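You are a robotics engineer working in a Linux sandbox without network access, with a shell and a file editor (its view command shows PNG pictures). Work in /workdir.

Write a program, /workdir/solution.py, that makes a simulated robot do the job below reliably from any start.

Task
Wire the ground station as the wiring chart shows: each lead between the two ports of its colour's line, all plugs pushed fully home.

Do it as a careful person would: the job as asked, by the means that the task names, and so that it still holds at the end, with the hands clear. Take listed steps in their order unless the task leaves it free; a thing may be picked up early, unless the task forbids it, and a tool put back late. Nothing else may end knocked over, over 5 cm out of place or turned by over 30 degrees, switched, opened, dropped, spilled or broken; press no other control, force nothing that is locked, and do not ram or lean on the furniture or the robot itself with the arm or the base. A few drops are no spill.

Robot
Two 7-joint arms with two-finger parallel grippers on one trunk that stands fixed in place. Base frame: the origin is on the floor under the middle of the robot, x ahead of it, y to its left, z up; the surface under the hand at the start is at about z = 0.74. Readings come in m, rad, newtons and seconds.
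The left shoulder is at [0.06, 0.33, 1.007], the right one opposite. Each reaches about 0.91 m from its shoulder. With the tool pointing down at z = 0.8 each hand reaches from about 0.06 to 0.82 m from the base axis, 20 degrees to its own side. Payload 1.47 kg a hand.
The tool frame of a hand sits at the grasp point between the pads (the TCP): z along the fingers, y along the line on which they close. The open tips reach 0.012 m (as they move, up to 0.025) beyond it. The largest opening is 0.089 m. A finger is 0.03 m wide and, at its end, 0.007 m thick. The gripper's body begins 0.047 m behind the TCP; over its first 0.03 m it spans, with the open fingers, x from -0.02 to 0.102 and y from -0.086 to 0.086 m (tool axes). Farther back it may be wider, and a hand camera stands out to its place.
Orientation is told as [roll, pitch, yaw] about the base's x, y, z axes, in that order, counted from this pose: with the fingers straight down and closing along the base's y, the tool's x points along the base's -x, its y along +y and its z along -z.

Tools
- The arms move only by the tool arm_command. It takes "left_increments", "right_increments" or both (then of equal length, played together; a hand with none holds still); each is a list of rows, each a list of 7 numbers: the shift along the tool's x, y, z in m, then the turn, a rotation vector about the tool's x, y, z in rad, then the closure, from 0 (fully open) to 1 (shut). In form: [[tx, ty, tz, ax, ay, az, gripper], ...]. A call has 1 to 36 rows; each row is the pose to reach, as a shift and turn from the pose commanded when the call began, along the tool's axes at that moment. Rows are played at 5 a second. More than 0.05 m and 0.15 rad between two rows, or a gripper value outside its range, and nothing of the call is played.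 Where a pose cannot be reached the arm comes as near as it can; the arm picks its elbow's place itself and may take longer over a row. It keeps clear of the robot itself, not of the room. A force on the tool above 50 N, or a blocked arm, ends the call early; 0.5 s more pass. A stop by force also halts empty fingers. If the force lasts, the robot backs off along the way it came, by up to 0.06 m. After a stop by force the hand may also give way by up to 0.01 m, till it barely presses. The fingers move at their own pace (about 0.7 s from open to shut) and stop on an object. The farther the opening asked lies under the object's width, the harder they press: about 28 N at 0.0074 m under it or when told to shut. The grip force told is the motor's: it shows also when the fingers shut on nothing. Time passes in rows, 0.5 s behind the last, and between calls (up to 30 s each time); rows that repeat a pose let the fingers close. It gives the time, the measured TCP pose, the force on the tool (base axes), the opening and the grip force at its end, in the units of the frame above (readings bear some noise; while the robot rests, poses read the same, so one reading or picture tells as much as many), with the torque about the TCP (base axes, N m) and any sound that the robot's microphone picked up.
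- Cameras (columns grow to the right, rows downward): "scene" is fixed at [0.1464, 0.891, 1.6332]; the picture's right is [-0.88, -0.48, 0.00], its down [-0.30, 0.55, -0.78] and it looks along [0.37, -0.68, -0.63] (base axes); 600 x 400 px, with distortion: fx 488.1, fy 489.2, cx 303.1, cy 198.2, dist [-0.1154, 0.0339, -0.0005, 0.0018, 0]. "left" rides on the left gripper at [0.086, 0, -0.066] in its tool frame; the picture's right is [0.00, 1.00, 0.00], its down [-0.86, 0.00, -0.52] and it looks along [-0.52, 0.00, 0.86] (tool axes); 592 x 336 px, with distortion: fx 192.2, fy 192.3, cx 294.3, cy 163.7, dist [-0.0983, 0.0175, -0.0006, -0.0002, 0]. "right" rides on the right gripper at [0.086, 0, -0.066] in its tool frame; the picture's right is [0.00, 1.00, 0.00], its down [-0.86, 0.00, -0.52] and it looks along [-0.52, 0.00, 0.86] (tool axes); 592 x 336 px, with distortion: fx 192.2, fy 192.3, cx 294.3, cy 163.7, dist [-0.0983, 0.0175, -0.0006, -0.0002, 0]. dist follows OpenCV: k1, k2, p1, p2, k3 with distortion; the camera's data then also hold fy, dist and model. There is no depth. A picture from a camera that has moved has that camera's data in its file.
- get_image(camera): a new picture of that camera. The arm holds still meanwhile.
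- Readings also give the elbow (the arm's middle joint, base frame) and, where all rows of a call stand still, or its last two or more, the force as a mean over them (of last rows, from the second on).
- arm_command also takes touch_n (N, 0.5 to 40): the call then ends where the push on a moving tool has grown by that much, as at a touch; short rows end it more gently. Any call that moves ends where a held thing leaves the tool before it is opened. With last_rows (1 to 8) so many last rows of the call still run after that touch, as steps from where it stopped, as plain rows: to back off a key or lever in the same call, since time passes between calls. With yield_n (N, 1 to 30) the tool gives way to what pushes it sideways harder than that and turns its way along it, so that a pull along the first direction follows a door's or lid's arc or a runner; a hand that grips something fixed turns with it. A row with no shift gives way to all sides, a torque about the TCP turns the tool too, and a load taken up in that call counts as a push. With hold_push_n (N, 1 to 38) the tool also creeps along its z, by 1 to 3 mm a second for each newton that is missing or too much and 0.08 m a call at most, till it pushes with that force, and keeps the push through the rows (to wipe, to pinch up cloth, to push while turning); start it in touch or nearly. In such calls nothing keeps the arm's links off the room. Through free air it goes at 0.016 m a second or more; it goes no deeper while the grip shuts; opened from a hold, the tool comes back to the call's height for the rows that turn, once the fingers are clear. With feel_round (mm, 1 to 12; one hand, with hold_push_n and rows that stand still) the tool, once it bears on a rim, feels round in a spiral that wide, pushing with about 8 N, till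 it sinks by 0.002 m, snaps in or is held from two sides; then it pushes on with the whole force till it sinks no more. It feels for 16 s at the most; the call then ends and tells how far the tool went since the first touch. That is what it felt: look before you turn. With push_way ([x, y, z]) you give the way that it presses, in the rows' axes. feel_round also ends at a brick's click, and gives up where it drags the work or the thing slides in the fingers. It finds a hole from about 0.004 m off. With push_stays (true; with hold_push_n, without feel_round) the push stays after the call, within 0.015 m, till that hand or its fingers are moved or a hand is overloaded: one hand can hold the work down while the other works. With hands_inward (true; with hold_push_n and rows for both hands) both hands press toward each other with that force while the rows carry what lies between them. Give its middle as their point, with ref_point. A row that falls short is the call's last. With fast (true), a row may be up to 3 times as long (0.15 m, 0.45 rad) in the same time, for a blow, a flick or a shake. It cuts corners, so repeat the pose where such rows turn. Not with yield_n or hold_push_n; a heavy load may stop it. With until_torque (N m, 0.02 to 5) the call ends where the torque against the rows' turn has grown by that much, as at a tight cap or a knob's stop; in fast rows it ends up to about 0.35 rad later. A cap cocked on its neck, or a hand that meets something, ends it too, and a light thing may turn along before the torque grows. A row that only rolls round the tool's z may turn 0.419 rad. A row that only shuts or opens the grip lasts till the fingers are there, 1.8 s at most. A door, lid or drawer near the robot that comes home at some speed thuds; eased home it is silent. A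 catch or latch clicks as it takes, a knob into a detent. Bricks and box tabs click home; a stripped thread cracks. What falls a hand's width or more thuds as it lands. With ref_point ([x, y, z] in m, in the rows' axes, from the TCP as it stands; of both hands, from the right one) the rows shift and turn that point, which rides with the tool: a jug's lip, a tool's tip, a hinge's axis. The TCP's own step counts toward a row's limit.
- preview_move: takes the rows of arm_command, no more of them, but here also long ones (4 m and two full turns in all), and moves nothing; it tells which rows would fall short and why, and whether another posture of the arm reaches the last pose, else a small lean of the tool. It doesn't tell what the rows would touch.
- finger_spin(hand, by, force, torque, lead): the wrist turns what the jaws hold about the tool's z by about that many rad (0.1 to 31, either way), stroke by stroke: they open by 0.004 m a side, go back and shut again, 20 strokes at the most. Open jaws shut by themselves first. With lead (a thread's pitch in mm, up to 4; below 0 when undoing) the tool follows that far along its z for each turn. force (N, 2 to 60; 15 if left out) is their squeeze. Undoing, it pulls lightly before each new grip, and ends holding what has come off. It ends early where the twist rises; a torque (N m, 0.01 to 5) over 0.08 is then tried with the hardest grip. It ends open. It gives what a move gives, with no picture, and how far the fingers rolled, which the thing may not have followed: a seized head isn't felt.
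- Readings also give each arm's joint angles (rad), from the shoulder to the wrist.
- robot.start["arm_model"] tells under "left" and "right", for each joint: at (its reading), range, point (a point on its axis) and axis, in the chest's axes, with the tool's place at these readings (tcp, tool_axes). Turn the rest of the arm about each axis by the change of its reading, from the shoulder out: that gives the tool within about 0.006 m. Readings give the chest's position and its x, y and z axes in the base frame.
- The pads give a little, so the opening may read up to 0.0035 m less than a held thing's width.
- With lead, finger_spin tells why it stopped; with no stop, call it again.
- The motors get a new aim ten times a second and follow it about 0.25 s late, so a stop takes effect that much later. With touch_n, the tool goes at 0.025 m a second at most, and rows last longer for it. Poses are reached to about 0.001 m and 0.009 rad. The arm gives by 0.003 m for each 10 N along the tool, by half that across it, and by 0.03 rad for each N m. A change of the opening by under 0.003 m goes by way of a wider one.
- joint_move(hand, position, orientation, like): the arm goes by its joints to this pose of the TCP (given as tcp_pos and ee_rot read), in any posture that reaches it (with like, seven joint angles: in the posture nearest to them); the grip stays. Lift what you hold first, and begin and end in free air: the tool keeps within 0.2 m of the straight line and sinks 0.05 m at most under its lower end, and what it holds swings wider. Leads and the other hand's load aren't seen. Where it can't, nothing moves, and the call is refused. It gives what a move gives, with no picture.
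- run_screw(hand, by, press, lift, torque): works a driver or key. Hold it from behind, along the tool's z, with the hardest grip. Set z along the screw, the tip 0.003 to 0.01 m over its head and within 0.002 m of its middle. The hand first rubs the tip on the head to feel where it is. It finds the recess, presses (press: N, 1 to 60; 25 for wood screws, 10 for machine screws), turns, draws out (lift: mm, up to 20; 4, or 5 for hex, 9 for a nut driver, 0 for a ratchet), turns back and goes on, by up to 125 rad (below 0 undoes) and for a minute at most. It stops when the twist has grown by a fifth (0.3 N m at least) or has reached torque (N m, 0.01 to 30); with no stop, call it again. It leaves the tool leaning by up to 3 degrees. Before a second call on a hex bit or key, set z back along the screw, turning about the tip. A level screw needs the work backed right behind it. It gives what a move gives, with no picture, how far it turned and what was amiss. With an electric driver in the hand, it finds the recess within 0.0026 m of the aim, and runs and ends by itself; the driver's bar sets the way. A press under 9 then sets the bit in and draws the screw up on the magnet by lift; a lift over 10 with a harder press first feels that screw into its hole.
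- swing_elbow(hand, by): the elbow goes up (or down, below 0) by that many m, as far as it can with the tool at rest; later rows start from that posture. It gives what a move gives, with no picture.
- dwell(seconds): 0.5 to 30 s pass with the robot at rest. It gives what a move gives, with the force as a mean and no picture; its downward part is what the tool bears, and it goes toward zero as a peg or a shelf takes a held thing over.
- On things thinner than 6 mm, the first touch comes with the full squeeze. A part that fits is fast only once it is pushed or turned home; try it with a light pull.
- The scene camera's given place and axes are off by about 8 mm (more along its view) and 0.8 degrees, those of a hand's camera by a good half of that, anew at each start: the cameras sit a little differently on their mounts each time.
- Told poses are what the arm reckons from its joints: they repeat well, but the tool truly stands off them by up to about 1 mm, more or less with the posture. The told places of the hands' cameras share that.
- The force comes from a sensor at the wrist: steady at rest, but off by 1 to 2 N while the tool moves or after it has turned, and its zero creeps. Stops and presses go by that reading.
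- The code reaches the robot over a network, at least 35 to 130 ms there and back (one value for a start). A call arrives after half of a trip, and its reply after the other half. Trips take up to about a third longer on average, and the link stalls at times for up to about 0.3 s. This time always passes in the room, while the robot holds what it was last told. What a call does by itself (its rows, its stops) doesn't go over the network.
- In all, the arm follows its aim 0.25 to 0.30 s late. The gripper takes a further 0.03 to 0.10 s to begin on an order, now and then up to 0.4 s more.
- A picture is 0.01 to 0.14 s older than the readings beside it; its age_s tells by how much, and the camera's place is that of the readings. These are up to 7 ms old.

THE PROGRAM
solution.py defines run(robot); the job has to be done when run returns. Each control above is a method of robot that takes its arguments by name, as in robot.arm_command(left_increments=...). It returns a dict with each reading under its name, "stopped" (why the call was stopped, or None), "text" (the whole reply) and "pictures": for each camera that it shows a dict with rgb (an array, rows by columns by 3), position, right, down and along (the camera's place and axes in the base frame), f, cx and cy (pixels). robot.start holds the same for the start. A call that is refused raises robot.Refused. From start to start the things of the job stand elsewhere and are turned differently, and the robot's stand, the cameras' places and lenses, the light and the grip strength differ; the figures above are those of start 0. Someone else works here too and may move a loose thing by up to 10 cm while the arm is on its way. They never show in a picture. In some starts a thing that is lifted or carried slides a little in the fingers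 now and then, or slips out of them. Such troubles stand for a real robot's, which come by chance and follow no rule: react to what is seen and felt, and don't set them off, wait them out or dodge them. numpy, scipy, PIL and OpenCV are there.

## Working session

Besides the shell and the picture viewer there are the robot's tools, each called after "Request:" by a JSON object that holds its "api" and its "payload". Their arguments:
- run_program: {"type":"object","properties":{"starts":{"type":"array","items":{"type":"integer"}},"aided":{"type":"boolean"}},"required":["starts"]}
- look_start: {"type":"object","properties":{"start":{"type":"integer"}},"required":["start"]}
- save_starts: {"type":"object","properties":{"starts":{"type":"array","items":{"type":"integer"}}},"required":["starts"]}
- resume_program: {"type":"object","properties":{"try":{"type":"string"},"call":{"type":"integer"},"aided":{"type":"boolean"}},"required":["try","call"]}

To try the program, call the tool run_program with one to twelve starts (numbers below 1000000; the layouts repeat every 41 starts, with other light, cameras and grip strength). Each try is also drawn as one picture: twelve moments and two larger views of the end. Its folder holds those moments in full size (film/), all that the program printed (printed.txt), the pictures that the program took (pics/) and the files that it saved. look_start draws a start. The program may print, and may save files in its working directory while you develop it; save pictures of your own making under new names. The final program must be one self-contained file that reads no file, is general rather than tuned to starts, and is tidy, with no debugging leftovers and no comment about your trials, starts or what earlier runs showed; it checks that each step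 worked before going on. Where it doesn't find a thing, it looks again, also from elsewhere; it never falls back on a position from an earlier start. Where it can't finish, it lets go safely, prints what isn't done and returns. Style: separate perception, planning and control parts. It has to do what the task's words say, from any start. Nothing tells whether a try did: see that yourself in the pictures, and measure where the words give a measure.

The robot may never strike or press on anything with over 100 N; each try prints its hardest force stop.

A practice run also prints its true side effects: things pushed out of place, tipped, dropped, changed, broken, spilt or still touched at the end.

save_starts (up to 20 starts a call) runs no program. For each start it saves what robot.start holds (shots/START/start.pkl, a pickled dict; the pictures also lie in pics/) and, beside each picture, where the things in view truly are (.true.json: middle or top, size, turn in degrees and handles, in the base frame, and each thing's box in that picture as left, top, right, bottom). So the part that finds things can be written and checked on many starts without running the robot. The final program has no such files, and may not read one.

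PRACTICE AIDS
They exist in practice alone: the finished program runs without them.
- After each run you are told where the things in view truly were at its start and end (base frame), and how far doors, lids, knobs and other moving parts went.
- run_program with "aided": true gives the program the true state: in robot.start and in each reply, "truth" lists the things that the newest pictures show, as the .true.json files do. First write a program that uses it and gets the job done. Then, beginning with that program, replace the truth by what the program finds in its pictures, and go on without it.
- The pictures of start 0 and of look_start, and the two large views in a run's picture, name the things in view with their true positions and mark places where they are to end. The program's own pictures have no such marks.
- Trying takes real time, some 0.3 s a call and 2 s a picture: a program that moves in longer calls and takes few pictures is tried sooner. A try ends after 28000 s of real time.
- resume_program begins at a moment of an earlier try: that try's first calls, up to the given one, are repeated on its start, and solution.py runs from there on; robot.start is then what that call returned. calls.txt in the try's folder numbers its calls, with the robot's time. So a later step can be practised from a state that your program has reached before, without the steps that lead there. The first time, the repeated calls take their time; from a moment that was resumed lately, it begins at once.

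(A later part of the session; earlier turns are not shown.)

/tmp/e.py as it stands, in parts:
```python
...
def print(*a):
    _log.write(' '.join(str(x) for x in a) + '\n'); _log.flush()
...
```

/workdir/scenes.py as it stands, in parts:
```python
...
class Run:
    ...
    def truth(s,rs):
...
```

Request:
{"api": "run_program", "payload": {"starts": [20,21,22,23,24,25,26,27,28,29,30,31]}}

```text
start 20: the program ran to its end; ended at 1250 s after 840 calls; force stops 0; side effects: none; picture: runs/027_start20/film.png
truly, at the start (base frame, m): red lead middle [0.363, -0.018, 0.744]; red plug middle [0.471, 0.043, 0.746], turned -72.0 degrees; red plug middle [0.486, -0.006, 0.746], turned -72.0 degrees; blue lead middle [0.31, -0.144, 0.743]; blue plug middle [0.42, -0.201, 0.746], turned -129.0 degrees; blue plug middle [0.387, -0.241, 0.746], turned -130.0 degrees; black lead middle [0.278, 0.07, 0.743]; black plug middle [0.399, 0.097, 0.746], turned -89.0 degrees; black plug middle [0.399, 0.045, 0.746], turned -90.0 degrees; yellow lead middle [0.263, -0.078, 0.743]; yellow plug middle [0.389, -0.072, 0.746], turned -102.0 degrees; yellow plug middle [0.38, -0.124, 0.746], turned -97.0 degrees; green lead middle [0.326, 0.142, 0.743]; green plug middle [0.442, 0.192, 0.746], turned -78.0 degrees; green plug middle [0.453, 0.142, 0.746], turned -78.0 degrees; wiring chart middle [0.781, 0.098, 0.903], turned -89.0 degrees
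truly, at the end (base frame, m): red lead middle [0.406, 0.123, 0.754]; red plug middle [0.525, 0.16, 0.774], turned -90.0 degrees; red plug middle [0.525, 0.086, 0.774], turned -90.0 degrees; blue lead middle [0.42, 0.161, 0.759]; blue plug middle [0.525, 0.28, 0.774], turned -90.0 degrees; blue plug middle [0.525, 0.042, 0.774], turned -90.0 degrees; black lead middle [0.424, -0.129, 0.76]; black plug middle [0.525, -0.002, 0.774], turned -90.0 degrees; black plug middle [0.525, -0.258, 0.774], turned -90.0 degrees; yellow lead middle [0.44, 0.083, 0.763]; yellow plug middle [0.527, 0.236, 0.774], turned -90.0 degrees; yellow plug middle [0.527, -0.07, 0.774], turned -90.0 degrees; green lead middle [0.406, -0.16, 0.756]; green plug middle [0.527, -0.114, 0.774], turned -90.0 degrees; green plug middle [0.527, -0.21, 0.774], turned -90.0 degrees; signal booster middle [0.33, 0.454, 0.769], turned -90.0 degrees
Setback: a finger came down on something.
Setback: a finger came down on something.
All leads are wired as the chart shows.

start 21: the program ran to its end; ended at 1647 s after 1074 calls; force stops 0; side effects: none; picture: runs/027_start21/film.png
truly, at the start (base frame, m): red lead middle [0.378, -0.017, 0.743]; red plug middle [0.474, 0.062, 0.746], turned -62.0 degrees; red plug middle [0.498, 0.016, 0.746], turned -62.0 degrees; blue lead middle [0.3, -0.113, 0.746]; blue plug middle [0.418, -0.188, 0.746], turned -127.0 degrees; blue plug middle [0.365, -0.187, 0.746], turned -116.0 degrees; black lead middle [0.306, 0.223, 0.743]; black plug middle [0.419, 0.173, 0.746], turned -126.0 degrees; black plug middle [0.389, 0.13, 0.746], turned -126.0 degrees; yellow lead middle [0.272, -0.118, 0.744]; yellow plug middle [0.366, -0.035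, 0.746], turned -65.0 degrees; yellow plug middle [0.394, -0.08, 0.746], turned -60.0 degrees; green lead middle [0.347, 0.249, 0.744]; green plug middle [0.457, 0.31, 0.746], turned -75.0 degrees; green plug middle [0.474, 0.261, 0.746], turned -75.0 degrees; signal booster middle [0.33, 0.504, 0.769], turned -90.0 degrees
truly, at the end (base frame, m): red lead middle [0.405, 0.172, 0.755]; red plug middle [0.525, 0.21, 0.774], turned -90.0 degrees; red plug middle [0.525, 0.136, 0.774], turned -91.0 degrees; blue lead middle [0.42, 0.212, 0.76]; blue plug middle [0.525, 0.33, 0.774], turned -90.0 degrees; blue plug middle [0.525, 0.092, 0.774], turned -91.0 degrees; black lead middle [0.424, -0.078, 0.761]; black plug middle [0.525, 0.048, 0.774], turned -91.0 degrees; black plug middle [0.525, -0.208, 0.774], turned -90.0 degrees; yellow lead middle [0.44, 0.134, 0.762]; yellow plug middle [0.527, 0.286, 0.774], turned -90.0 degrees; yellow plug middle [0.527, -0.02, 0.774], turned -91.0 degrees; green lead middle [0.407, -0.11, 0.755]; green plug middle [0.527, -0.064, 0.774], turned -90.0 degrees; green plug middle [0.527, -0.16, 0.774], turned -90.0 degrees; wiring chart middle [0.778, 0.11, 0.903], turned -88.0 degrees
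All leads are wired as the chart shows.

start 22: the program ran to its end; ended at 1189 s after 845 calls; force stops 0; side effects: none; picture: runs/027_start22/film.png
truly, at the start (base frame, m): red lead middle [0.348, 0.064, 0.743]; red plug middle [0.471, 0.046, 0.746], turned -107.0 degrees; red plug middle [0.453, -0.002, 0.746], turned -110.0 degrees; blue lead middle [0.404, -0.305, 0.743]; blue plug middle [0.507, -0.235, 0.746], turned -68.0 degrees; blue plug middle [0.526, -0.283, 0.746], turned -68.0 degrees; black lead middle [0.412, 0.081, 0.743]; black plug middle [0.514, 0.139, 0.746], turned -81.0 degrees; black plug middle [0.544, 0.088, 0.746], turned -74.0 degrees; yellow lead middle [0.386, -0.095, 0.743]; yellow plug middle [0.513, -0.103, 0.746], turned -106.0 degrees; yellow plug middle [0.499, -0.153, 0.746], turned -106.0 degrees; green lead middle [0.397, 0.263, 0.743]; green plug middle [0.519, 0.232, 0.746], turned -116.0 degrees; green plug middle [0.496, 0.185, 0.746], turned -116.0 degrees; signal booster middle [0.38, 0.454, 0.769], turned -90.0 degrees
truly, at the end (base frame, m): red lead middle [0.456, 0.125, 0.754]; red plug middle [0.575, 0.16, 0.774], turned -89.0 degrees; red plug middle [0.575, 0.086, 0.774], turned -89.0 degrees; blue lead middle [0.47, 0.16, 0.76]; blue plug middle [0.575, 0.28, 0.774], turned -89.0 degrees; blue plug middle [0.575, 0.042, 0.774], turned -89.0 degrees; black lead middle [0.475, -0.129, 0.757]; black plug middle [0.575, -0.002, 0.774], turned -91.0 degrees; black plug middle [0.575, -0.258, 0.774], turned -90.0 degrees; yellow lead middle [0.489, 0.083, 0.761]; yellow plug middle [0.577, 0.236, 0.774], turned -88.0 degrees; yellow plug middle [0.577, -0.07, 0.774], turned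 -91.0 degrees; green lead middle [0.456, -0.159, 0.757]; green plug middle [0.577, -0.114, 0.774], turned -91.0 degrees; green plug middle [0.577, -0.21, 0.774], turned -91.0 degrees
All leads are wired as the chart shows.

start 23: the program ran to its end; ended at 1358 s after 921 calls; force stops 0; side effects: none; picture: runs/027_start23/film.png
truly, at the start (base frame, m): red lead middle [0.392, -0.074, 0.743]; red plug middle [0.509, -0.09, 0.746], turned -106.0 degrees; red plug middle [0.512, -0.104, 0.746], turned -98.0 degrees; blue lead middle [0.438, -0.309, 0.743]; blue plug middle [0.562, -0.3, 0.746], turned -98.0 degrees; blue plug middle [0.555, -0.351, 0.746], turned -98.0 degrees; black lead middle [0.469, 0.004, 0.743]; black plug middle [0.575, 0.069, 0.746], turned -70.0 degrees; black plug middle [0.592, 0.02, 0.746], turned -71.0 degrees; yellow lead middle [0.406, -0.161, 0.743]; yellow plug middle [0.532, -0.167, 0.746], turned -105.0 degrees; yellow plug middle [0.519, -0.217, 0.746], turned -105.0 degrees; green lead middle [0.381, 0.122, 0.743]; green plug middle [0.507, 0.124, 0.746], turned -101.0 degrees; green plug middle [0.497, 0.073, 0.746], turned -101.0 degrees; signal booster middle [0.43, 0.404, 0.769], turned -90.0 degrees
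truly, at the end (base frame, m): red lead middle [0.507, 0.072, 0.755]; red plug middle [0.625, 0.11, 0.774], turned -90.0 degrees; red plug middle [0.625, 0.036, 0.774], turned -90.0 degrees; blue lead middle [0.52, 0.112, 0.759]; blue plug middle [0.625, 0.23, 0.774], turned -90.0 degrees; blue plug middle [0.625, -0.008, 0.774], turned -90.0 degrees; black lead middle [0.524, -0.179, 0.761]; black plug middle [0.625, -0.052, 0.774], turned -90.0 degrees; black plug middle [0.625, -0.308, 0.774], turned -90.0 degrees; yellow lead middle [0.539, 0.034, 0.762]; yellow plug middle [0.627, 0.186, 0.774], turned -90.0 degrees; yellow plug middle [0.627, -0.12, 0.774], turned -90.0 degrees; green lead middle [0.506, -0.208, 0.756]; green plug middle [0.627, -0.164, 0.774], turned -90.0 degrees; green plug middle [0.627, -0.26, 0.774], turned -90.0 degrees; signal booster middle [0.43, 0.404, 0.769], turned -90.0 degrees
All leads are wired as the chart shows.

start 24: the program ran to its end; ended at 1164 s after 807 calls; force stops 0; side effects: none; picture: runs/027_start24/film.png
truly, at the start (base frame, m): red lead middle [0.363, 0.044, 0.744]; red plug middle [0.488, 0.029, 0.746], turned -109.0 degrees; red plug middle [0.468, -0.02, 0.746], turned -108.0 degrees; blue lead middle [0.375, -0.162, 0.743]; blue plug middle [0.498, -0.174, 0.746], turned -107.0 degrees; blue plug middle [0.483, -0.223, 0.746], turned -107.0 degrees; black lead middle [0.397, 0.124, 0.743]; black plug middle [0.518, 0.15, 0.746], turned -87.0 degrees; black plug middle [0.518, 0.098, 0.746], turned -90.0 degrees; yellow lead middle [0.405, -0.001, 0.743]; yellow plug middle [0.531, -0.011, 0.746], turned -106.0 degrees; yellow plug middle [0.516, -0.061, 0.746],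 turned -107.0 degrees; green lead middle [0.323, 0.145, 0.744]; green plug middle [0.449, 0.159, 0.746], turned -95.0 degrees; green plug middle [0.443, 0.106, 0.746], turned -96.0 degrees; signal booster middle [0.38, 0.454, 0.769], turned -90.0 degrees
truly, at the end (base frame, m): red lead middle [0.456, 0.12, 0.755]; red plug middle [0.575, 0.16, 0.774], turned -90.0 degrees; red plug middle [0.575, 0.086, 0.774], turned -90.0 degrees; blue lead middle [0.47, 0.161, 0.76]; blue plug middle [0.575, 0.28, 0.774], turned -91.0 degrees; blue plug middle [0.575, 0.042, 0.774], turned -90.0 degrees; black lead middle [0.474, -0.129, 0.761]; black plug middle [0.575, -0.002, 0.774], turned -91.0 degrees; black plug middle [0.575, -0.258, 0.774], turned -90.0 degrees; yellow lead middle [0.49, 0.083, 0.763]; yellow plug middle [0.577, 0.236, 0.774], turned -90.0 degrees; yellow plug middle [0.577, -0.07, 0.774], turned -90.0 degrees; green lead middle [0.456, -0.16, 0.756]; green plug middle [0.577, -0.114, 0.774], turned -90.0 degrees; green plug middle [0.577, -0.21, 0.774], turned -90.0 degrees
All leads are wired as the chart shows.

start 25: the program ran to its end; ended at 1145 s after 796 calls; force stops 0; side effects: none; picture: runs/027_start25/film.png
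truly, at the start (base frame, m): red lead middle [0.299, -0.092, 0.743]; red plug middle [0.415, -0.049, 0.746], turned -82.0 degrees; red plug middle [0.423, -0.1, 0.746], turned -82.0 degrees; blue lead middle [0.295, -0.302, 0.743]; blue plug middle [0.412, -0.258, 0.746], turned -81.0 degrees; blue plug middle [0.42, -0.309, 0.746], turned -81.0 degrees; black lead middle [0.274, -0.011, 0.743]; black plug middle [0.381, 0.054, 0.746], turned -71.0 degrees; black plug middle [0.398, 0.005, 0.746], turned -71.0 degrees; yellow lead middle [0.357, -0.222, 0.743]; yellow plug middle [0.45, -0.145, 0.746], turned -53.0 degrees; yellow plug middle [0.481, -0.186, 0.746], turned -53.0 degrees; green lead middle [0.297, 0.167, 0.743]; green plug middle [0.42, 0.197, 0.746], turned -88.0 degrees; green plug middle [0.422, 0.145, 0.746], turned -88.0 degrees; wiring chart middle [0.78, -0.016, 0.903], turned -89.0 degrees
truly, at the end (base frame, m): red lead middle [0.405, 0.07, 0.756]; red plug middle [0.525, 0.11, 0.774], turned -89.0 degrees; red plug middle [0.525, 0.036, 0.774], turned -90.0 degrees; blue lead middle [0.42, 0.109, 0.758]; blue plug middle [0.525, 0.23, 0.774], turned -89.0 degrees; blue plug middle [0.525, -0.008, 0.774], turned -90.0 degrees; black lead middle [0.424, -0.181, 0.761]; black plug middle [0.525, -0.052, 0.774], turned -90.0 degrees; black plug middle [0.525, -0.308, 0.774], turned -90.0 degrees; yellow lead middle [0.439, 0.034, 0.764]; yellow plug middle [0.527, 0.186, 0.774], turned -89.0 degrees; yellow plug middle [0.527, -0.12, 0.774], turned -90.0 degrees; green lead middle [0.406, -0.209, 0.755]; green plug middle [0.527, -0.164, 0.774], turned -90.0 degrees; green plug middle [0.527, -0.26, 0.774], turned -90.0 degrees;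 signal booster middle [0.33, 0.404, 0.769], turned -90.0 degrees
All leads are wired as the chart shows.

start 26: the program ran to its end; ended at 1203 s after 796 calls; force stops 0; side effects: none; picture: runs/027_start26/film.png
truly, at the start (base frame, m): red lead middle [0.394, 0.036, 0.743]; red plug middle [0.517, 0.023, 0.746], turned -108.0 degrees; red plug middle [0.501, -0.026, 0.746], turned -108.0 degrees; blue lead middle [0.407, -0.188, 0.743]; blue plug middle [0.531, -0.196, 0.746], turned -106.0 degrees; blue plug middle [0.517, -0.246, 0.746], turned -106.0 degrees; black lead middle [0.504, 0.061, 0.743]; black plug middle [0.588, 0.013, 0.746], turned -102.0 degrees; black plug middle [0.578, -0.038, 0.746], turned -102.0 degrees; yellow lead middle [0.419, -0.081, 0.743]; yellow plug middle [0.542, -0.108, 0.746], turned -114.0 degrees; yellow plug middle [0.521, -0.155, 0.746], turned -114.0 degrees; green lead middle [0.419, 0.23, 0.743]; green plug middle [0.541, 0.262, 0.746], turned -87.0 degrees; green plug middle [0.544, 0.21, 0.746], turned -87.0 degrees; signal booster middle [0.43, 0.454, 0.769], turned -90.0 degrees
truly, at the end (base frame, m): red lead middle [0.506, 0.126, 0.754]; red plug middle [0.625, 0.16, 0.774], turned -90.0 degrees; red plug middle [0.625, 0.086, 0.774], turned -90.0 degrees; blue lead middle [0.52, 0.161, 0.76]; blue plug middle [0.625, 0.28, 0.774], turned -90.0 degrees; blue plug middle [0.625, 0.042, 0.774], turned -90.0 degrees; black lead middle [0.535, -0.117, 0.757]; black plug middle [0.625, -0.002, 0.774], turned -89.0 degrees; black plug middle [0.625, -0.258, 0.774], turned -89.0 degrees; yellow lead middle [0.54, 0.083, 0.762]; yellow plug middle [0.627, 0.236, 0.774],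 turned -90.0 degrees; yellow plug middle [0.627, -0.07, 0.774], turned -90.0 degrees; green lead middle [0.506, -0.16, 0.757]; green plug middle [0.627, -0.114, 0.774], turned -89.0 degrees; green plug middle [0.627, -0.21, 0.774], turned -89.0 degrees
All leads are wired as the chart shows.

start 27: the program ran to its end; ended at 1150 s after 791 calls; force stops 0; side effects: none; picture: runs/027_start27/film.png
truly, at the start (base frame, m): red lead middle [0.318, -0.065, 0.743]; red plug middle [0.416, 0.008, 0.746], turned -62.0 degrees; red plug middle [0.441, -0.038, 0.746], turned -63.0 degrees; blue lead middle [0.308, -0.196, 0.744]; blue plug middle [0.432, -0.216, 0.746], turned -106.0 degrees; blue plug middle [0.411, -0.262, 0.746], turned -115.0 degrees; black lead middle [0.34, 0.084, 0.743]; black plug middle [0.451, 0.139, 0.746], turned -76.0 degrees; black plug middle [0.464, 0.089, 0.746], turned -76.0 degrees; yellow lead middle [0.326, -0.156, 0.743]; yellow plug middle [0.441, -0.122, 0.746], turned -92.0 degrees; yellow plug middle [0.457, -0.174, 0.746], turned -87.0 degrees; green lead middle [0.359, 0.188, 0.743]; green plug middle [0.469, 0.25, 0.746], turned -73.0 degrees; green plug middle [0.485, 0.201, 0.746], turned -73.0 degrees; wiring chart middle [0.779, 0.091, 0.903], turned -88.0 degrees
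truly, at the end (base frame, m): red lead middle [0.406, 0.119, 0.755]; red plug middle [0.525, 0.16, 0.774], turned -91.0 degrees; red plug middle [0.525, 0.086, 0.774], turned -90.0 degrees; blue lead middle [0.42, 0.162, 0.76]; blue plug middle [0.525, 0.28, 0.774], turned -90.0 degrees; blue plug middle [0.525, 0.042, 0.774], turned -90.0 degrees; black lead middle [0.424, -0.13, 0.761]; black plug middle [0.525, -0.002, 0.774], turned -90.0 degrees; black plug middle [0.525, -0.258, 0.774], turned -90.0 degrees; yellow lead middle [0.439, 0.084, 0.764]; yellow plug middle [0.527, 0.236, 0.774], turned -90.0 degrees; yellow plug middle [0.527, -0.07, 0.774], turned -90.0 degrees; green lead middle [0.406, -0.16, 0.755]; green plug middle [0.527, -0.114, 0.774], turned -90.0 degrees; green plug middle [0.527, -0.21, 0.774], turned -90.0 degrees; wiring chart middle [0.779, 0.091, 0.903], turned -88.0 degrees
All leads are wired as the chart shows.

start 28: the program ran to its end; ended at 1236 s after 836 calls; force stops 0; side effects: none; picture: runs/027_start28/film.png
truly, at the start (base frame, m): red lead middle [0.357, -0.119, 0.743]; red plug middle [0.467, -0.06, 0.746], turned -74.0 degrees; red plug middle [0.481, -0.11, 0.746], turned -74.0 degrees; blue lead middle [0.378, -0.293, 0.743]; blue plug middle [0.5, -0.272, 0.746], turned -92.0 degrees; blue plug middle [0.498, -0.324, 0.746], turned -92.0 degrees; black lead middle [0.302, 0.046, 0.743]; black plug middle [0.423, 0.017, 0.746], turned -116.0 degrees; black plug middle [0.4, -0.03, 0.746], turned -116.0 degrees; yellow lead middle [0.313, -0.156, 0.744]; yellow plug middle [0.439, -0.155, 0.746], turned -102.0 degrees; yellow plug middle [0.429, -0.207, 0.746], turned -102.0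 degrees; green lead middle [0.34, 0.17, 0.743]; green plug middle [0.466, 0.17, 0.746], turned -102.0 degrees; green plug middle [0.456, 0.119, 0.746], turned -102.0 degrees; wiring chart middle [0.771, -0.062, 0.903], turned -92.0 degrees
truly, at the end (base frame, m): red lead middle [0.406, 0.026, 0.754]; red plug middle [0.525, 0.06, 0.774], turned -90.0 degrees; red plug middle [0.525, -0.014, 0.774], turned -91.0 degrees; blue lead middle [0.42, 0.062, 0.76]; blue plug middle [0.525, 0.18, 0.774], turned -90.0 degrees; blue plug middle [0.525, -0.058, 0.774], turned -91.0 degrees; black lead middle [0.424, -0.229, 0.76]; black plug middle [0.525, -0.102, 0.774], turned -91.0 degrees; black plug middle [0.525, -0.358, 0.774], turned -91.0 degrees; yellow lead middle [0.439, -0.017, 0.762]; yellow plug middle [0.527, 0.136, 0.774], turned -90.0 degrees; yellow plug middle [0.527, -0.17, 0.774], turned -91.0 degrees; green lead middle [0.406, -0.259, 0.754]; green plug middle [0.527, -0.214, 0.774], turned -91.0 degrees; green plug middle [0.527, -0.31, 0.774], turned -91.0 degrees; signal booster middle [0.33, 0.354, 0.769], turned -90.0 degrees
All leads are wired as the chart shows.

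start 29: the program ran to its end; ended at 1300 s after 868 calls; force stops 0; side effects: none; picture: runs/027_start29/film.png
truly, at the start (base frame, m): red lead middle [0.323, -0.052, 0.744]; red plug middle [0.447, -0.039, 0.746], turned -91.0 degrees; red plug middle [0.442, -0.077, 0.746], turned -90.0 degrees; blue lead middle [0.36, -0.231, 0.743]; blue plug middle [0.484, -0.223, 0.746], turned -98.0 degrees; blue plug middle [0.476, -0.274, 0.746], turned -98.0 degrees; black lead middle [0.323, 0.024, 0.743]; black plug middle [0.42, 0.101, 0.746], turned -63.0 degrees; black plug middle [0.444, 0.054, 0.746], turned -63.0 degrees; yellow lead middle [0.299, -0.106, 0.743]; yellow plug middle [0.413, -0.154, 0.746], turned -122.0 degrees; yellow plug middle [0.396, -0.187, 0.746], turned -122.0 degrees; green lead middle [0.37, 0.145, 0.743]; green plug middle [0.493, 0.177, 0.746], turned -87.0 degrees; green plug middle [0.495, 0.125, 0.746], turned -87.0 degrees; wiring chart middle [0.77, 0.02, 0.903], turned -90.0 degrees
truly, at the end (base frame, m): red lead middle [0.407, 0.065, 0.754]; red plug middle [0.525, 0.11, 0.774], turned -89.0 degrees; red plug middle [0.525, 0.036, 0.774], turned -89.0 degrees; blue lead middle [0.42, 0.111, 0.759]; blue plug middle [0.525, 0.23, 0.774], turned -89.0 degrees; blue plug middle [0.525, -0.008, 0.774], turned -90.0 degrees; black lead middle [0.424, -0.179, 0.761]; black plug middle [0.525, -0.052, 0.774], turned -90.0 degrees; black plug middle [0.525, -0.308, 0.774], turned -90.0 degrees; yellow lead middle [0.439, 0.033, 0.762]; yellow plug middle [0.527, 0.186, 0.774], turned -89.0 degrees; yellow plug middle [0.527, -0.12, 0.774], turned -90.0 degrees; green lead middle [0.406,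 -0.208, 0.755]; green plug middle [0.527, -0.164, 0.774], turned -90.0 degrees; green plug middle [0.527, -0.26, 0.774], turned -90.0 degrees; signal booster middle [0.33, 0.404, 0.769], turned -90.0 degrees
All leads are wired as the chart shows.

start 30: the program ran to its end; ended at 1103 s after 774 calls; force stops 0; side effects: none; picture: runs/027_start30/film.png
truly, at the start (base frame, m): red lead middle [0.367, 0.038, 0.743]; red plug middle [0.487, 0.003, 0.746], turned -118.0 degrees; red plug middle [0.462, -0.043, 0.746], turned -118.0 degrees; blue lead middle [0.297, -0.181, 0.743]; blue plug middle [0.421, -0.194, 0.746], turned -106.0 degrees; blue plug middle [0.403, -0.243, 0.746], turned -108.0 degrees; black lead middle [0.356, 0.17, 0.743]; black plug middle [0.475, 0.137, 0.746], turned -117.0 degrees; black plug middle [0.452, 0.091, 0.746], turned -117.0 degrees; yellow lead middle [0.293, -0.138, 0.744]; yellow plug middle [0.414, -0.101, 0.746], turned -84.0 degrees; yellow plug middle [0.419, -0.153, 0.746], turned -86.0 degrees; green lead middle [0.367, 0.269, 0.743]; green plug middle [0.491, 0.244, 0.746], turned -113.0 degrees; green plug middle [0.47, 0.196, 0.746], turned -113.0 degrees; wiring chart middle [0.779, 0.06, 0.903], turned -90.0 degrees
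truly, at the end (base frame, m): red lead middle [0.405, 0.126, 0.756]; red plug middle [0.525, 0.16, 0.774], turned -90.0 degrees; red plug middle [0.525, 0.086, 0.774], turned -90.0 degrees; blue lead middle [0.42, 0.161, 0.76]; blue plug middle [0.525, 0.28, 0.774], turned -90.0 degrees; blue plug middle [0.525, 0.042, 0.774], turned -90.0 degrees; black lead middle [0.424, -0.132, 0.764]; black plug middle [0.525, -0.002, 0.775], turned -90.0 degrees; black plug middle [0.525, -0.258, 0.774], turned -90.0 degrees; yellow lead middle [0.444, 0.078, 0.775]; yellow plug middle [0.527, 0.236, 0.774], turned -90.0 degrees; yellow plug middle [0.527, -0.07, 0.774], turned -90.0 degrees; green lead middle [0.406, -0.16, 0.756]; green plug middle [0.527, -0.114, 0.774], turned -90.0 degrees; green plug middle [0.527, -0.21, 0.774], turned -90.0 degrees; wiring chart middle [0.779, 0.06, 0.903], turned -90.0 degrees
All leads are wired as the chart shows.

start 31: the program ran to its end; ended at 1194 s after 858 calls; force stops 0; side effects: none; picture: runs/027_start31/film.png
truly, at the start (base frame, m): red lead middle [0.362, 0.019, 0.743]; red plug middle [0.48, 0.057, 0.746], turned -84.0 degrees; red plug middle [0.486, 0.006, 0.746], turned -84.0 degrees; blue lead middle [0.335, -0.187, 0.743]; blue plug middle [0.452, -0.147, 0.746], turned -83.0 degrees; blue plug middle [0.459, -0.199, 0.746], turned -83.0 degrees; black lead middle [0.312, 0.147, 0.744]; black plug middle [0.435, 0.171, 0.746], turned -87.0 degrees; black plug middle [0.433, 0.12, 0.746], turned -88.0 degrees; yellow lead middle [0.292, -0.096, 0.743]; yellow plug middle [0.407, -0.042, 0.746], turned -77.0 degrees; yellow plug middle [0.419, -0.093, 0.746], turned -77.0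 degrees; green lead middle [0.365, 0.165, 0.743]; green plug middle [0.481, 0.203, 0.746], turned -93.0 degrees; green plug middle [0.495, 0.152, 0.746], turned -83.0 degrees
truly, at the end (base frame, m): red lead middle [0.405, 0.176, 0.756]; red plug middle [0.525, 0.21, 0.774], turned -89.0 degrees; red plug middle [0.525, 0.136, 0.774], turned -89.0 degrees; blue lead middle [0.421, 0.21, 0.755]; blue plug middle [0.525, 0.33, 0.774], turned -89.0 degrees; blue plug middle [0.525, 0.092, 0.774], turned -89.0 degrees; black lead middle [0.423, -0.082, 0.763]; black plug middle [0.525, 0.048, 0.774], turned -89.0 degrees; black plug middle [0.525, -0.208, 0.774], turned -90.0 degrees; yellow lead middle [0.439, 0.132, 0.763]; yellow plug middle [0.527, 0.286, 0.774], turned -89.0 degrees; yellow plug middle [0.527, -0.02, 0.774], turned -91.0 degrees; green lead middle [0.407, -0.119, 0.759]; green plug middle [0.527, -0.16, 0.774], turned 90.0 degrees; green plug middle [0.527, -0.064, 0.774], turned 90.0 degrees; wiring chart middle [0.782, 0.084, 0.903], turned -89.0 degrees
All leads are wired as the chart shows.
```

View /workdir/runs/027_start30/film.png

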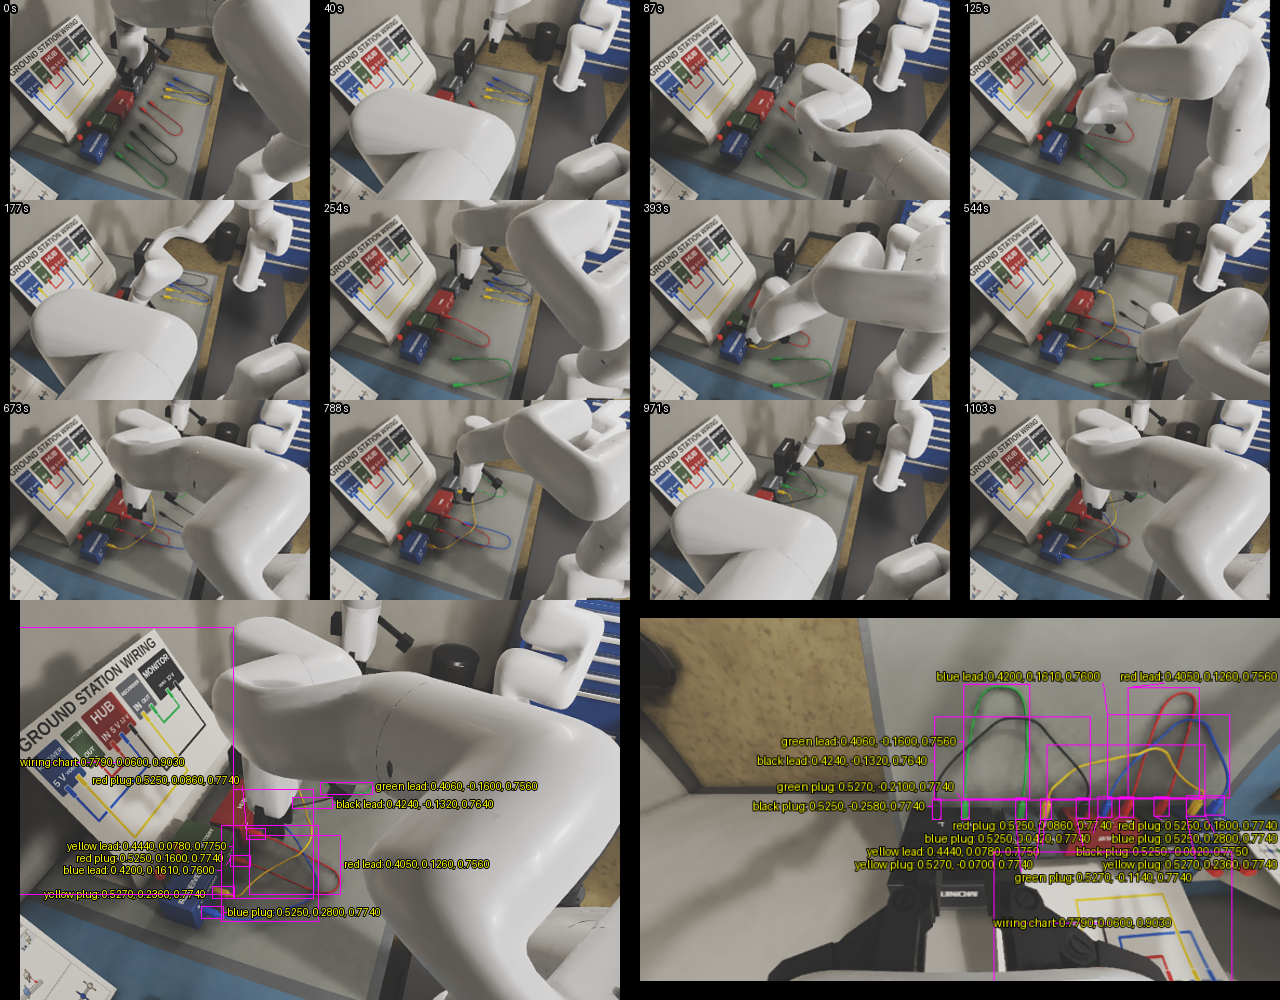

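```bash
cd /workdir && ls runs/027_start30 runs/027_start30/film | head -40; ls runs/027_start30/pics | wc -l
```

```text
runs/027_start30:
calls.txt
film
film.png
pics
printed.txt
solution.py

runs/027_start30/film:
00_0s.png
01_40s.png
02_87s.png
03_125s.png
04_177s.png
05_254s.png
06_393s.png
07_544s.png
08_673s.png
09_788s.png
10_971s.png
11_1103s.png
428
```

Request:
{"api": "run_program", "payload": {"starts": [32,33,34,35,36,37,38,39,40]}}

```text
start 32: the program ran to its end; ended at 995 s after 691 calls; force stops 0; side effects: none; picture: runs/028_start32/film.png
truly, at the start (base frame, m): red lead middle [0.341, 0.012, 0.743]; red plug middle [0.475, 0.01, 0.746], turned -100.0 degrees; red plug middle [0.443, -0.04, 0.746], turned -96.0 degrees; blue lead middle [0.27, -0.096, 0.743]; blue plug middle [0.391, -0.12, 0.746], turned -110.0 degrees; blue plug middle [0.372, -0.168, 0.746], turned -113.0 degrees; black lead middle [0.351, 0.157, 0.743]; black plug middle [0.474, 0.137, 0.746], turned -111.0 degrees; black plug middle [0.455, 0.089, 0.746], turned -111.0 degrees; yellow lead middle [0.26, -0.03, 0.743]; yellow plug middle [0.386, -0.001, 0.746], turned -87.0 degrees; yellow plug middle [0.381, -0.049, 0.746], turned -87.0 degrees; green lead middle [0.31, 0.255, 0.743]; green plug middle [0.431, 0.293, 0.746], turned -84.0 degrees; green plug middle [0.436, 0.242, 0.746], turned -84.0 degrees; signal booster middle [0.33, 0.454, 0.769], turned -90.0 degrees
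truly, at the end (base frame, m): red lead middle [0.406, 0.119, 0.755]; red plug middle [0.525, 0.16, 0.774], turned -90.0 degrees; red plug middle [0.525, 0.086, 0.774], turned -90.0 degrees; blue lead middle [0.42, 0.16, 0.759]; blue plug middle [0.525, 0.28, 0.774], turned -91.0 degrees; blue plug middle [0.525, 0.042, 0.774], turned -90.0 degrees; black lead middle [0.424, -0.129, 0.761]; black plug middle [0.525, -0.002, 0.774], turned -91.0 degrees; black plug middle [0.525, -0.258, 0.774], turned -90.0 degrees; yellow lead middle [0.439, 0.084, 0.764]; yellow plug middle [0.527, 0.236, 0.774], turned -90.0 degrees; yellow plug middle [0.527, -0.07, 0.774], turned -91.0 degrees; green lead middle [0.406, -0.159, 0.755]; green plug middle [0.527, -0.114, 0.774], turned -91.0 degrees; green plug middle [0.527, -0.21, 0.774], turned -90.0 degrees; signal booster middle [0.33, 0.454, 0.769], turned -90.0 degrees
All leads are wired as the chart shows.

start 33: the program ran to its end; ended at 1220 s after 802 calls; force stops 0; side effects: none; picture: runs/028_start33/film.png
truly, at the start (base frame, m): red lead middle [0.307, -0.05, 0.743]; red plug middle [0.408, 0.023, 0.746], turned -66.0 degrees; red plug middle [0.428, -0.025, 0.746], turned -66.0 degrees; blue lead middle [0.266, -0.208, 0.744]; blue plug middle [0.387, -0.181, 0.746], turned -90.0 degrees; blue plug middle [0.388, -0.233, 0.746], turned -90.0 degrees; black lead middle [0.351, 0.191, 0.743]; black plug middle [0.466, 0.144, 0.746], turned -124.0 degrees; black plug middle [0.437, 0.101, 0.746], turned -124.0 degrees; yellow lead middle [0.368, -0.185, 0.743]; yellow plug middle [0.461, -0.1, 0.746], turned -60.0 degrees; yellow plug middle [0.487, -0.145, 0.746], turned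 -59.0 degrees; green lead middle [0.3, 0.252, 0.743]; green plug middle [0.426, 0.263, 0.746], turned -97.0 degrees; green plug middle [0.419, 0.211, 0.746], turned -96.0 degrees; signal booster middle [0.33, 0.454, 0.769], turned -90.0 degrees
truly, at the end (base frame, m): red lead middle [0.405, 0.126, 0.756]; red plug middle [0.525, 0.16, 0.774], turned -90.0 degrees; red plug middle [0.525, 0.086, 0.774], turned -89.0 degrees; blue lead middle [0.421, 0.163, 0.755]; blue plug middle [0.525, 0.28, 0.774], turned -90.0 degrees; blue plug middle [0.525, 0.042, 0.774], turned -89.0 degrees; black lead middle [0.424, -0.131, 0.76]; black plug middle [0.525, -0.002, 0.774], turned -90.0 degrees; black plug middle [0.525, -0.258, 0.774], turned -90.0 degrees; yellow lead middle [0.439, 0.083, 0.765]; yellow plug middle [0.527, 0.236, 0.774], turned -90.0 degrees; yellow plug middle [0.527, -0.07, 0.774], turned -90.0 degrees; green lead middle [0.406, -0.159, 0.755]; green plug middle [0.527, -0.114, 0.774], turned -90.0 degrees; green plug middle [0.527, -0.21, 0.774], turned -90.0 degrees; signal booster middle [0.33, 0.454, 0.769], turned -90.0 degrees
All leads are wired as the chart shows.

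start 34: the program ran to its end; ended at 1309 s after 913 calls; force stops 0; side effects: none; picture: runs/028_start34/film.png
truly, at the start (base frame, m): red lead middle [0.372, -0.037, 0.743]; red plug middle [0.493, -0.005, 0.746], turned -87.0 degrees; red plug middle [0.495, -0.057, 0.746], turned -87.0 degrees; blue lead middle [0.257, -0.237, 0.743]; blue plug middle [0.362, -0.17, 0.746], turned -69.0 degrees; blue plug middle [0.38, -0.219, 0.746], turned -69.0 degrees; black lead middle [0.36, 0.14, 0.743]; black plug middle [0.485, 0.136, 0.746], turned -104.0 degrees; black plug middle [0.472, 0.086, 0.746], turned -104.0 degrees; yellow lead middle [0.311, -0.126, 0.743]; yellow plug middle [0.431, -0.088, 0.746], turned -84.0 degrees; yellow plug middle [0.436, -0.14, 0.746], turned -84.0 degrees; green lead middle [0.339, 0.226, 0.743]; green plug middle [0.46, 0.265, 0.746], turned -84.0 degrees; green plug middle [0.465, 0.214, 0.746], turned -84.0 degrees; signal booster middle [0.33, 0.454, 0.769], turned -90.0 degrees
truly, at the end (base frame, m): red lead middle [0.406, 0.125, 0.755]; red plug middle [0.525, 0.16, 0.774], turned -89.0 degrees; red plug middle [0.525, 0.086, 0.774], turned -89.0 degrees; blue lead middle [0.42, 0.161, 0.76]; blue plug middle [0.525, 0.28, 0.774], turned -89.0 degrees; blue plug middle [0.525, 0.042, 0.774], turned -90.0 degrees; black lead middle [0.424, -0.129, 0.761]; black plug middle [0.525, -0.002, 0.774], turned -91.0 degrees; black plug middle [0.525, -0.258, 0.774], turned -91.0 degrees; yellow lead middle [0.439, 0.083, 0.762]; yellow plug middle [0.527, 0.236, 0.774], turned -89.0 degrees; yellow plug middle [0.527, -0.07, 0.774], turned -91.0 degrees; green lead middle [0.406, -0.163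, 0.756]; green plug middle [0.527, -0.114, 0.774], turned -91.0 degrees; green plug middle [0.527, -0.21, 0.774], turned -90.0 degrees; wiring chart middle [0.772, 0.088, 0.903], turned -90.0 degrees
Setback: the left hand fell short.
All leads are wired as the chart shows.

start 35: the program ran to its end; ended at 1354 s after 873 calls; force stops 0; side effects: none; picture: runs/028_start35/film.png
truly, at the start (base frame, m): red lead middle [0.291, -0.032, 0.743]; red plug middle [0.397, 0.03, 0.746], turned -79.0 degrees; red plug middle [0.415, -0.019, 0.746], turned -69.0 degrees; blue lead middle [0.265, -0.222, 0.743]; blue plug middle [0.389, -0.216, 0.746], turned -99.0 degrees; blue plug middle [0.381, -0.268, 0.746], turned -99.0 degrees; black lead middle [0.351, 0.072, 0.743]; black plug middle [0.465, 0.122, 0.746], turned -78.0 degrees; black plug middle [0.475, 0.071, 0.746], turned -78.0 degrees; yellow lead middle [0.274, -0.054, 0.745]; yellow plug middle [0.399, -0.07, 0.746], turned -106.0 degrees; yellow plug middle [0.383, -0.119, 0.746], turned -107.0 degrees; green lead middle [0.307, 0.293, 0.743]; green plug middle [0.433, 0.28, 0.746], turned -108.0 degrees; green plug middle [0.417, 0.23, 0.746], turned -108.0 degrees; signal booster middle [0.33, 0.454, 0.769], turned -90.0 degrees
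truly, at the end (base frame, m): red lead middle [0.405, 0.125, 0.756]; red plug middle [0.525, 0.16, 0.774], turned -90.0 degrees; red plug middle [0.525, 0.086, 0.774], turned -90.0 degrees; blue lead middle [0.421, 0.161, 0.756]; blue plug middle [0.524, 0.28, 0.774], turned -90.0 degrees; blue plug middle [0.525, 0.042, 0.774], turned -90.0 degrees; black lead middle [0.424, -0.131, 0.761]; black plug middle [0.525, -0.002, 0.774], turned -90.0 degrees; black plug middle [0.525, -0.258, 0.774], turned -90.0 degrees; yellow lead middle [0.44, 0.083, 0.763]; yellow plug middle [0.527, 0.236, 0.774], turned -90.0 degrees; yellow plug middle [0.527, -0.07, 0.774], turned -90.0 degrees; green lead middle [0.406, -0.158, 0.755]; green plug middle [0.527, -0.114, 0.774], turned -90.0 degrees; green plug middle [0.527, -0.21, 0.774], turned -90.0 degrees; signal booster middle [0.33, 0.454, 0.769], turned -90.0 degrees
All leads are wired as the chart shows.

start 36: the program ran to its end; ended at 1180 s after 790 calls; force stops 0; side effects: none; picture: runs/028_start36/film.png
truly, at the start (base frame, m): red lead middle [0.335, -0.028, 0.743]; red plug middle [0.451, 0.017, 0.746], turned -81.0 degrees; red plug middle [0.459, -0.035, 0.746], turned -81.0 degrees; blue lead middle [0.375, -0.28, 0.743]; blue plug middle [0.498, -0.265, 0.746], turned -95.0 degrees; blue plug middle [0.494, -0.317, 0.746], turned -95.0 degrees; black lead middle [0.353, 0.06, 0.743]; black plug middle [0.456, 0.129, 0.746], turned -68.0 degrees; black plug middle [0.475, 0.081, 0.746], turned -68.0 degrees; yellow lead middle [0.364, -0.175, 0.743]; yellow plug middle [0.468, -0.103, 0.746], turned -67.0 degrees; yellow plug middle [0.488, -0.151, 0.746], turned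 -67.0 degrees; green lead middle [0.352, 0.14, 0.743]; green plug middle [0.448, 0.223, 0.746], turned -61.0 degrees; green plug middle [0.473, 0.177, 0.746], turned -61.0 degrees; signal booster middle [0.33, 0.454, 0.769], turned -90.0 degrees
truly, at the end (base frame, m): red lead middle [0.405, 0.123, 0.755]; red plug middle [0.525, 0.16, 0.774], turned -90.0 degrees; red plug middle [0.525, 0.086, 0.774], turned -90.0 degrees; blue lead middle [0.42, 0.161, 0.758]; blue plug middle [0.525, 0.28, 0.774], turned -90.0 degrees; blue plug middle [0.525, 0.042, 0.774], turned -90.0 degrees; black lead middle [0.424, -0.128, 0.761]; black plug middle [0.525, -0.002, 0.774], turned -90.0 degrees; black plug middle [0.525, -0.258, 0.774], turned -90.0 degrees; yellow lead middle [0.439, 0.083, 0.763]; yellow plug middle [0.527, 0.236, 0.774], turned -90.0 degrees; yellow plug middle [0.527, -0.07, 0.774], turned -90.0 degrees; green lead middle [0.406, -0.161, 0.755]; green plug middle [0.527, -0.114, 0.774], turned -90.0 degrees; green plug middle [0.527, -0.21, 0.774], turned -90.0 degrees; signal booster middle [0.33, 0.454, 0.769], turned -90.0 degrees
All leads are wired as the chart shows.

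start 37: the program ran to its end; ended at 1056 s after 734 calls; force stops 0; side effects: none; picture: runs/028_start37/film.png
truly, at the start (base frame, m): red lead middle [0.39, 0.05, 0.743]; red plug middle [0.514, 0.055, 0.746], turned -100.0 degrees; red plug middle [0.505, 0.003, 0.746], turned -100.0 degrees; blue lead middle [0.372, -0.131, 0.743]; blue plug middle [0.491, -0.169, 0.746], turned -120.0 degrees; blue plug middle [0.465, -0.214, 0.746], turned -120.0 degrees; black lead middle [0.404, 0.15, 0.743]; black plug middle [0.52, 0.196, 0.746], turned -81.0 degrees; black plug middle [0.528, 0.144, 0.746], turned -81.0 degrees; yellow lead middle [0.306, -0.003, 0.743]; yellow plug middle [0.431, -0.021, 0.746], turned -110.0 degrees; yellow plug middle [0.414, -0.069, 0.746], turned -110.0 degrees; green lead middle [0.404, 0.379, 0.743]; green plug middle [0.53, 0.363, 0.746], turned -109.0 degrees; green plug middle [0.513, 0.314, 0.746], turned -109.0 degrees; signal booster middle [0.38, 0.504, 0.769], turned -90.0 degrees
truly, at the end (base frame, m): red lead middle [0.456, 0.177, 0.755]; red plug middle [0.575, 0.21, 0.774], turned -91.0 degrees; red plug middle [0.575, 0.136, 0.774], turned -90.0 degrees; blue lead middle [0.47, 0.211, 0.76]; blue plug middle [0.575, 0.33, 0.774], turned -91.0 degrees; blue plug middle [0.575, 0.092, 0.774], turned -90.0 degrees; black lead middle [0.474, -0.08, 0.761]; black plug middle [0.575, 0.048, 0.774], turned -90.0 degrees; black plug middle [0.575, -0.208, 0.774], turned -90.0 degrees; yellow lead middle [0.489, 0.133, 0.763]; yellow plug middle [0.577, 0.286, 0.774], turned -90.0 degrees; yellow plug middle [0.577, -0.02, 0.774], turned -91.0 degrees; green lead middle [0.456,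 -0.109, 0.756]; green plug middle [0.577, -0.064, 0.774], turned -91.0 degrees; green plug middle [0.577, -0.16, 0.774], turned -90.0 degrees; signal booster middle [0.38, 0.504, 0.769], turned -90.0 degrees
All leads are wired as the chart shows.

start 38: the program ran to its end; ended at 1275 s after 866 calls; force stops 0; side effects: none; picture: runs/028_start38/film.png
truly, at the start (base frame, m): red lead middle [0.458, -0.07, 0.743]; red plug middle [0.578, -0.038, 0.746], turned -87.0 degrees; red plug middle [0.581, -0.09, 0.746], turned -87.0 degrees; blue lead middle [0.4, -0.313, 0.743]; blue plug middle [0.516, -0.266, 0.746], turned -80.0 degrees; blue plug middle [0.524, -0.317, 0.746], turned -80.0 degrees; black lead middle [0.388, -0.001, 0.743]; black plug middle [0.499, 0.055, 0.746], turned -75.0 degrees; black plug middle [0.513, 0.004, 0.746], turned -75.0 degrees; yellow lead middle [0.377, -0.185, 0.743]; yellow plug middle [0.497, -0.145, 0.746], turned -83.0 degrees; yellow plug middle [0.503, -0.197, 0.746], turned -83.0 degrees; green lead middle [0.384, 0.172, 0.743]; green plug middle [0.51, 0.182, 0.746], turned -97.0 degrees; green plug middle [0.504, 0.13, 0.746], turned -97.0 degrees; signal booster middle [0.43, 0.404, 0.769], turned -90.0 degrees
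truly, at the end (base frame, m): red lead middle [0.506, 0.076, 0.754]; red plug middle [0.625, 0.11, 0.774], turned -90.0 degrees; red plug middle [0.625, 0.036, 0.774], turned -90.0 degrees; blue lead middle [0.52, 0.111, 0.761]; blue plug middle [0.624, 0.23, 0.775], turned -90.0 degrees; blue plug middle [0.625, -0.008, 0.774], turned -90.0 degrees; black lead middle [0.525, -0.18, 0.757]; black plug middle [0.625, -0.052, 0.774], turned -90.0 degrees; black plug middle [0.625, -0.308, 0.774], turned -90.0 degrees; yellow lead middle [0.54, 0.033, 0.762]; yellow plug middle [0.627, 0.186, 0.774], turned -90.0 degrees; yellow plug middle [0.627, -0.12, 0.774], turned -90.0 degrees; green lead middle [0.506, -0.209, 0.756]; green plug middle [0.627, -0.164, 0.774], turned -89.0 degrees; green plug middle [0.627, -0.26, 0.774], turned -90.0 degrees
All leads are wired as the chart shows.

start 39: the program ran to its end; ended at 1464 s after 955 calls; force stops 0; side effects: none; picture: runs/028_start39/film.png
truly, at the start (base frame, m): red lead middle [0.343, 0.101, 0.743]; red plug middle [0.466, 0.083, 0.746], turned -110.0 degrees; red plug middle [0.448, 0.034, 0.746], turned -110.0 degrees; blue lead middle [0.316, -0.142, 0.743]; blue plug middle [0.435, -0.17, 0.746], turned -111.0 degrees; blue plug middle [0.421, -0.21, 0.746], turned -112.0 degrees; black lead middle [0.333, 0.191, 0.743]; black plug middle [0.459, 0.189, 0.746], turned -108.0 degrees; black plug middle [0.443, 0.14, 0.746], turned -108.0 degrees; yellow lead middle [0.328, -0.077, 0.744]; yellow plug middle [0.459, -0.063, 0.746], turned -88.0 degrees; yellow plug middle [0.444, -0.102, 0.746], turned -89.0 degrees; green lead middle [0.268, 0.279, 0.743]; green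 plug middle [0.394, 0.272, 0.746], turned -105.0 degrees; green plug middle [0.381, 0.222, 0.746], turned -105.0 degrees; signal booster middle [0.33, 0.504, 0.769], turned -90.0 degrees
truly, at the end (base frame, m): red lead middle [0.406, 0.175, 0.754]; red plug middle [0.525, 0.21, 0.774], turned -90.0 degrees; red plug middle [0.525, 0.136, 0.774], turned -90.0 degrees; blue lead middle [0.421, 0.209, 0.761]; blue plug middle [0.525, 0.33, 0.774], turned -90.0 degrees; blue plug middle [0.524, 0.092, 0.775], turned -91.0 degrees; black lead middle [0.424, -0.081, 0.761]; black plug middle [0.525, 0.048, 0.774], turned -90.0 degrees; black plug middle [0.525, -0.208, 0.774], turned -90.0 degrees; yellow lead middle [0.44, 0.134, 0.762]; yellow plug middle [0.527, 0.286, 0.774], turned -90.0 degrees; yellow plug middle [0.527, -0.02, 0.774], turned -90.0 degrees; green lead middle [0.406, -0.107, 0.756]; green plug middle [0.527, -0.064, 0.774], turned -90.0 degrees; green plug middle [0.527, -0.16, 0.774], turned -90.0 degrees; signal booster middle [0.33, 0.504, 0.769], turned -90.0 degrees
All leads are wired as the chart shows.

start 40: the program ran to its end; ended at 1242 s after 872 calls; force stops 0; side effects: none; picture: runs/028_start40/film.png
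truly, at the start (base frame, m): red lead middle [0.352, -0.04, 0.743]; red plug middle [0.477, -0.048, 0.746], turned -106.0 degrees; red plug middle [0.462, -0.098, 0.746], turned -106.0 degrees; blue lead middle [0.346, -0.24, 0.743]; blue plug middle [0.473, -0.237, 0.746], turned -125.0 degrees; blue plug middle [0.444, -0.28, 0.746], turned -125.0 degrees; black lead middle [0.304, 0.059, 0.743]; black plug middle [0.418, 0.109, 0.746], turned -78.0 degrees; black plug middle [0.429, 0.059, 0.746], turned -78.0 degrees; yellow lead middle [0.281, -0.192, 0.743]; yellow plug middle [0.401, -0.15, 0.746], turned -83.0 degrees; yellow plug middle [0.407, -0.202, 0.746], turned -83.0 degrees; green lead middle [0.28, 0.185, 0.743]; green plug middle [0.405, 0.206, 0.746], turned -93.0 degrees; green plug middle [0.403, 0.154, 0.746], turned -93.0 degrees; wiring chart middle [0.779, 0.01, 0.903], turned -90.0 degrees
truly, at the end (base frame, m): red lead middle [0.406, 0.072, 0.753]; red plug middle [0.525, 0.11, 0.774], turned -90.0 degrees; red plug middle [0.525, 0.036, 0.774], turned -90.0 degrees; blue lead middle [0.426, 0.096, 0.761]; blue plug middle [0.525, 0.23, 0.774], turned -90.0 degrees; blue plug middle [0.525, -0.008, 0.774], turned -91.0 degrees; black lead middle [0.424, -0.178, 0.761]; black plug middle [0.525, -0.052, 0.774], turned -91.0 degrees; black plug middle [0.525, -0.307, 0.774], turned -91.0 degrees; yellow lead middle [0.44, 0.033, 0.761]; yellow plug middle [0.527, 0.186, 0.774], turned -90.0 degrees; yellow plug middle [0.527, -0.119, 0.774], turned -91.0 degrees; green lead middle [0.406, -0.209, 0.755]; green plug middle [0.527, -0.164, 0.774], turned -91.0 degrees; green plug middle [0.527, -0.26, 0.774], turned -91.0 degrees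; wiring chart middle [0.779, 0.01, 0.903], turned -90.0 degrees
All leads are wired as the chart shows.
```

```bash
cd /workdir && cat > st.py <<'E'
import json,glob,collections
C=collections.Counter()
for f in glob.glob('runs/01[2347]*/truth.jsonl'):
    last=None
    for l in open(f):
        if '"truth"' in l: last=l
    if not last: continue
    T=json.loads(last)['truth']
    for i,t in enumerate(T):
        if 'plug' in t['name'] and abs(t['centre'][2]-0.774)<0.003:
            c=t['name'].split()[0]
            lead=[x for x in T if x['name']==c+' lead']
            if not lead: continue
            tail=min(lead[0]['corners'],key=lambda p:abs(p[1]-t['centre'][1])+abs(p[0]-t['centre'][0]+0.028))
            face=min((0.535,0.585,0.635),key=lambda x:abs(x-0.01-t['centre'][0]))
            C[c,round((t['centre'][0]-face)*1000),round((tail[0]-face)*1000),abs(t['tilt']-90)]+=1
for k in sorted(C): print(k,C[k])
E
python3 st.py
```

```text
('black', -11, -38, 2) 1
('black', -10, -38, 0) 40
('black', -10, -38, 1) 7
('black', -10, -38, 2) 1
('black', -10, -38, 3) 2
('blue', -11, -38, 2) 1
('blue', -10, -38, 0) 40
('blue', -10, -38, 1) 10
('blue', -10, -38, 2) 2
('green', -8, -38, 0) 51
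('green', -8, -38, 1) 4
('red', -11, -38, 1) 1
('red', -10, -38, 0) 45
('red', -10, -38, 1) 10
('yellow', -8, -38, 0) 53
('yellow', -8, -38, 1) 3
```

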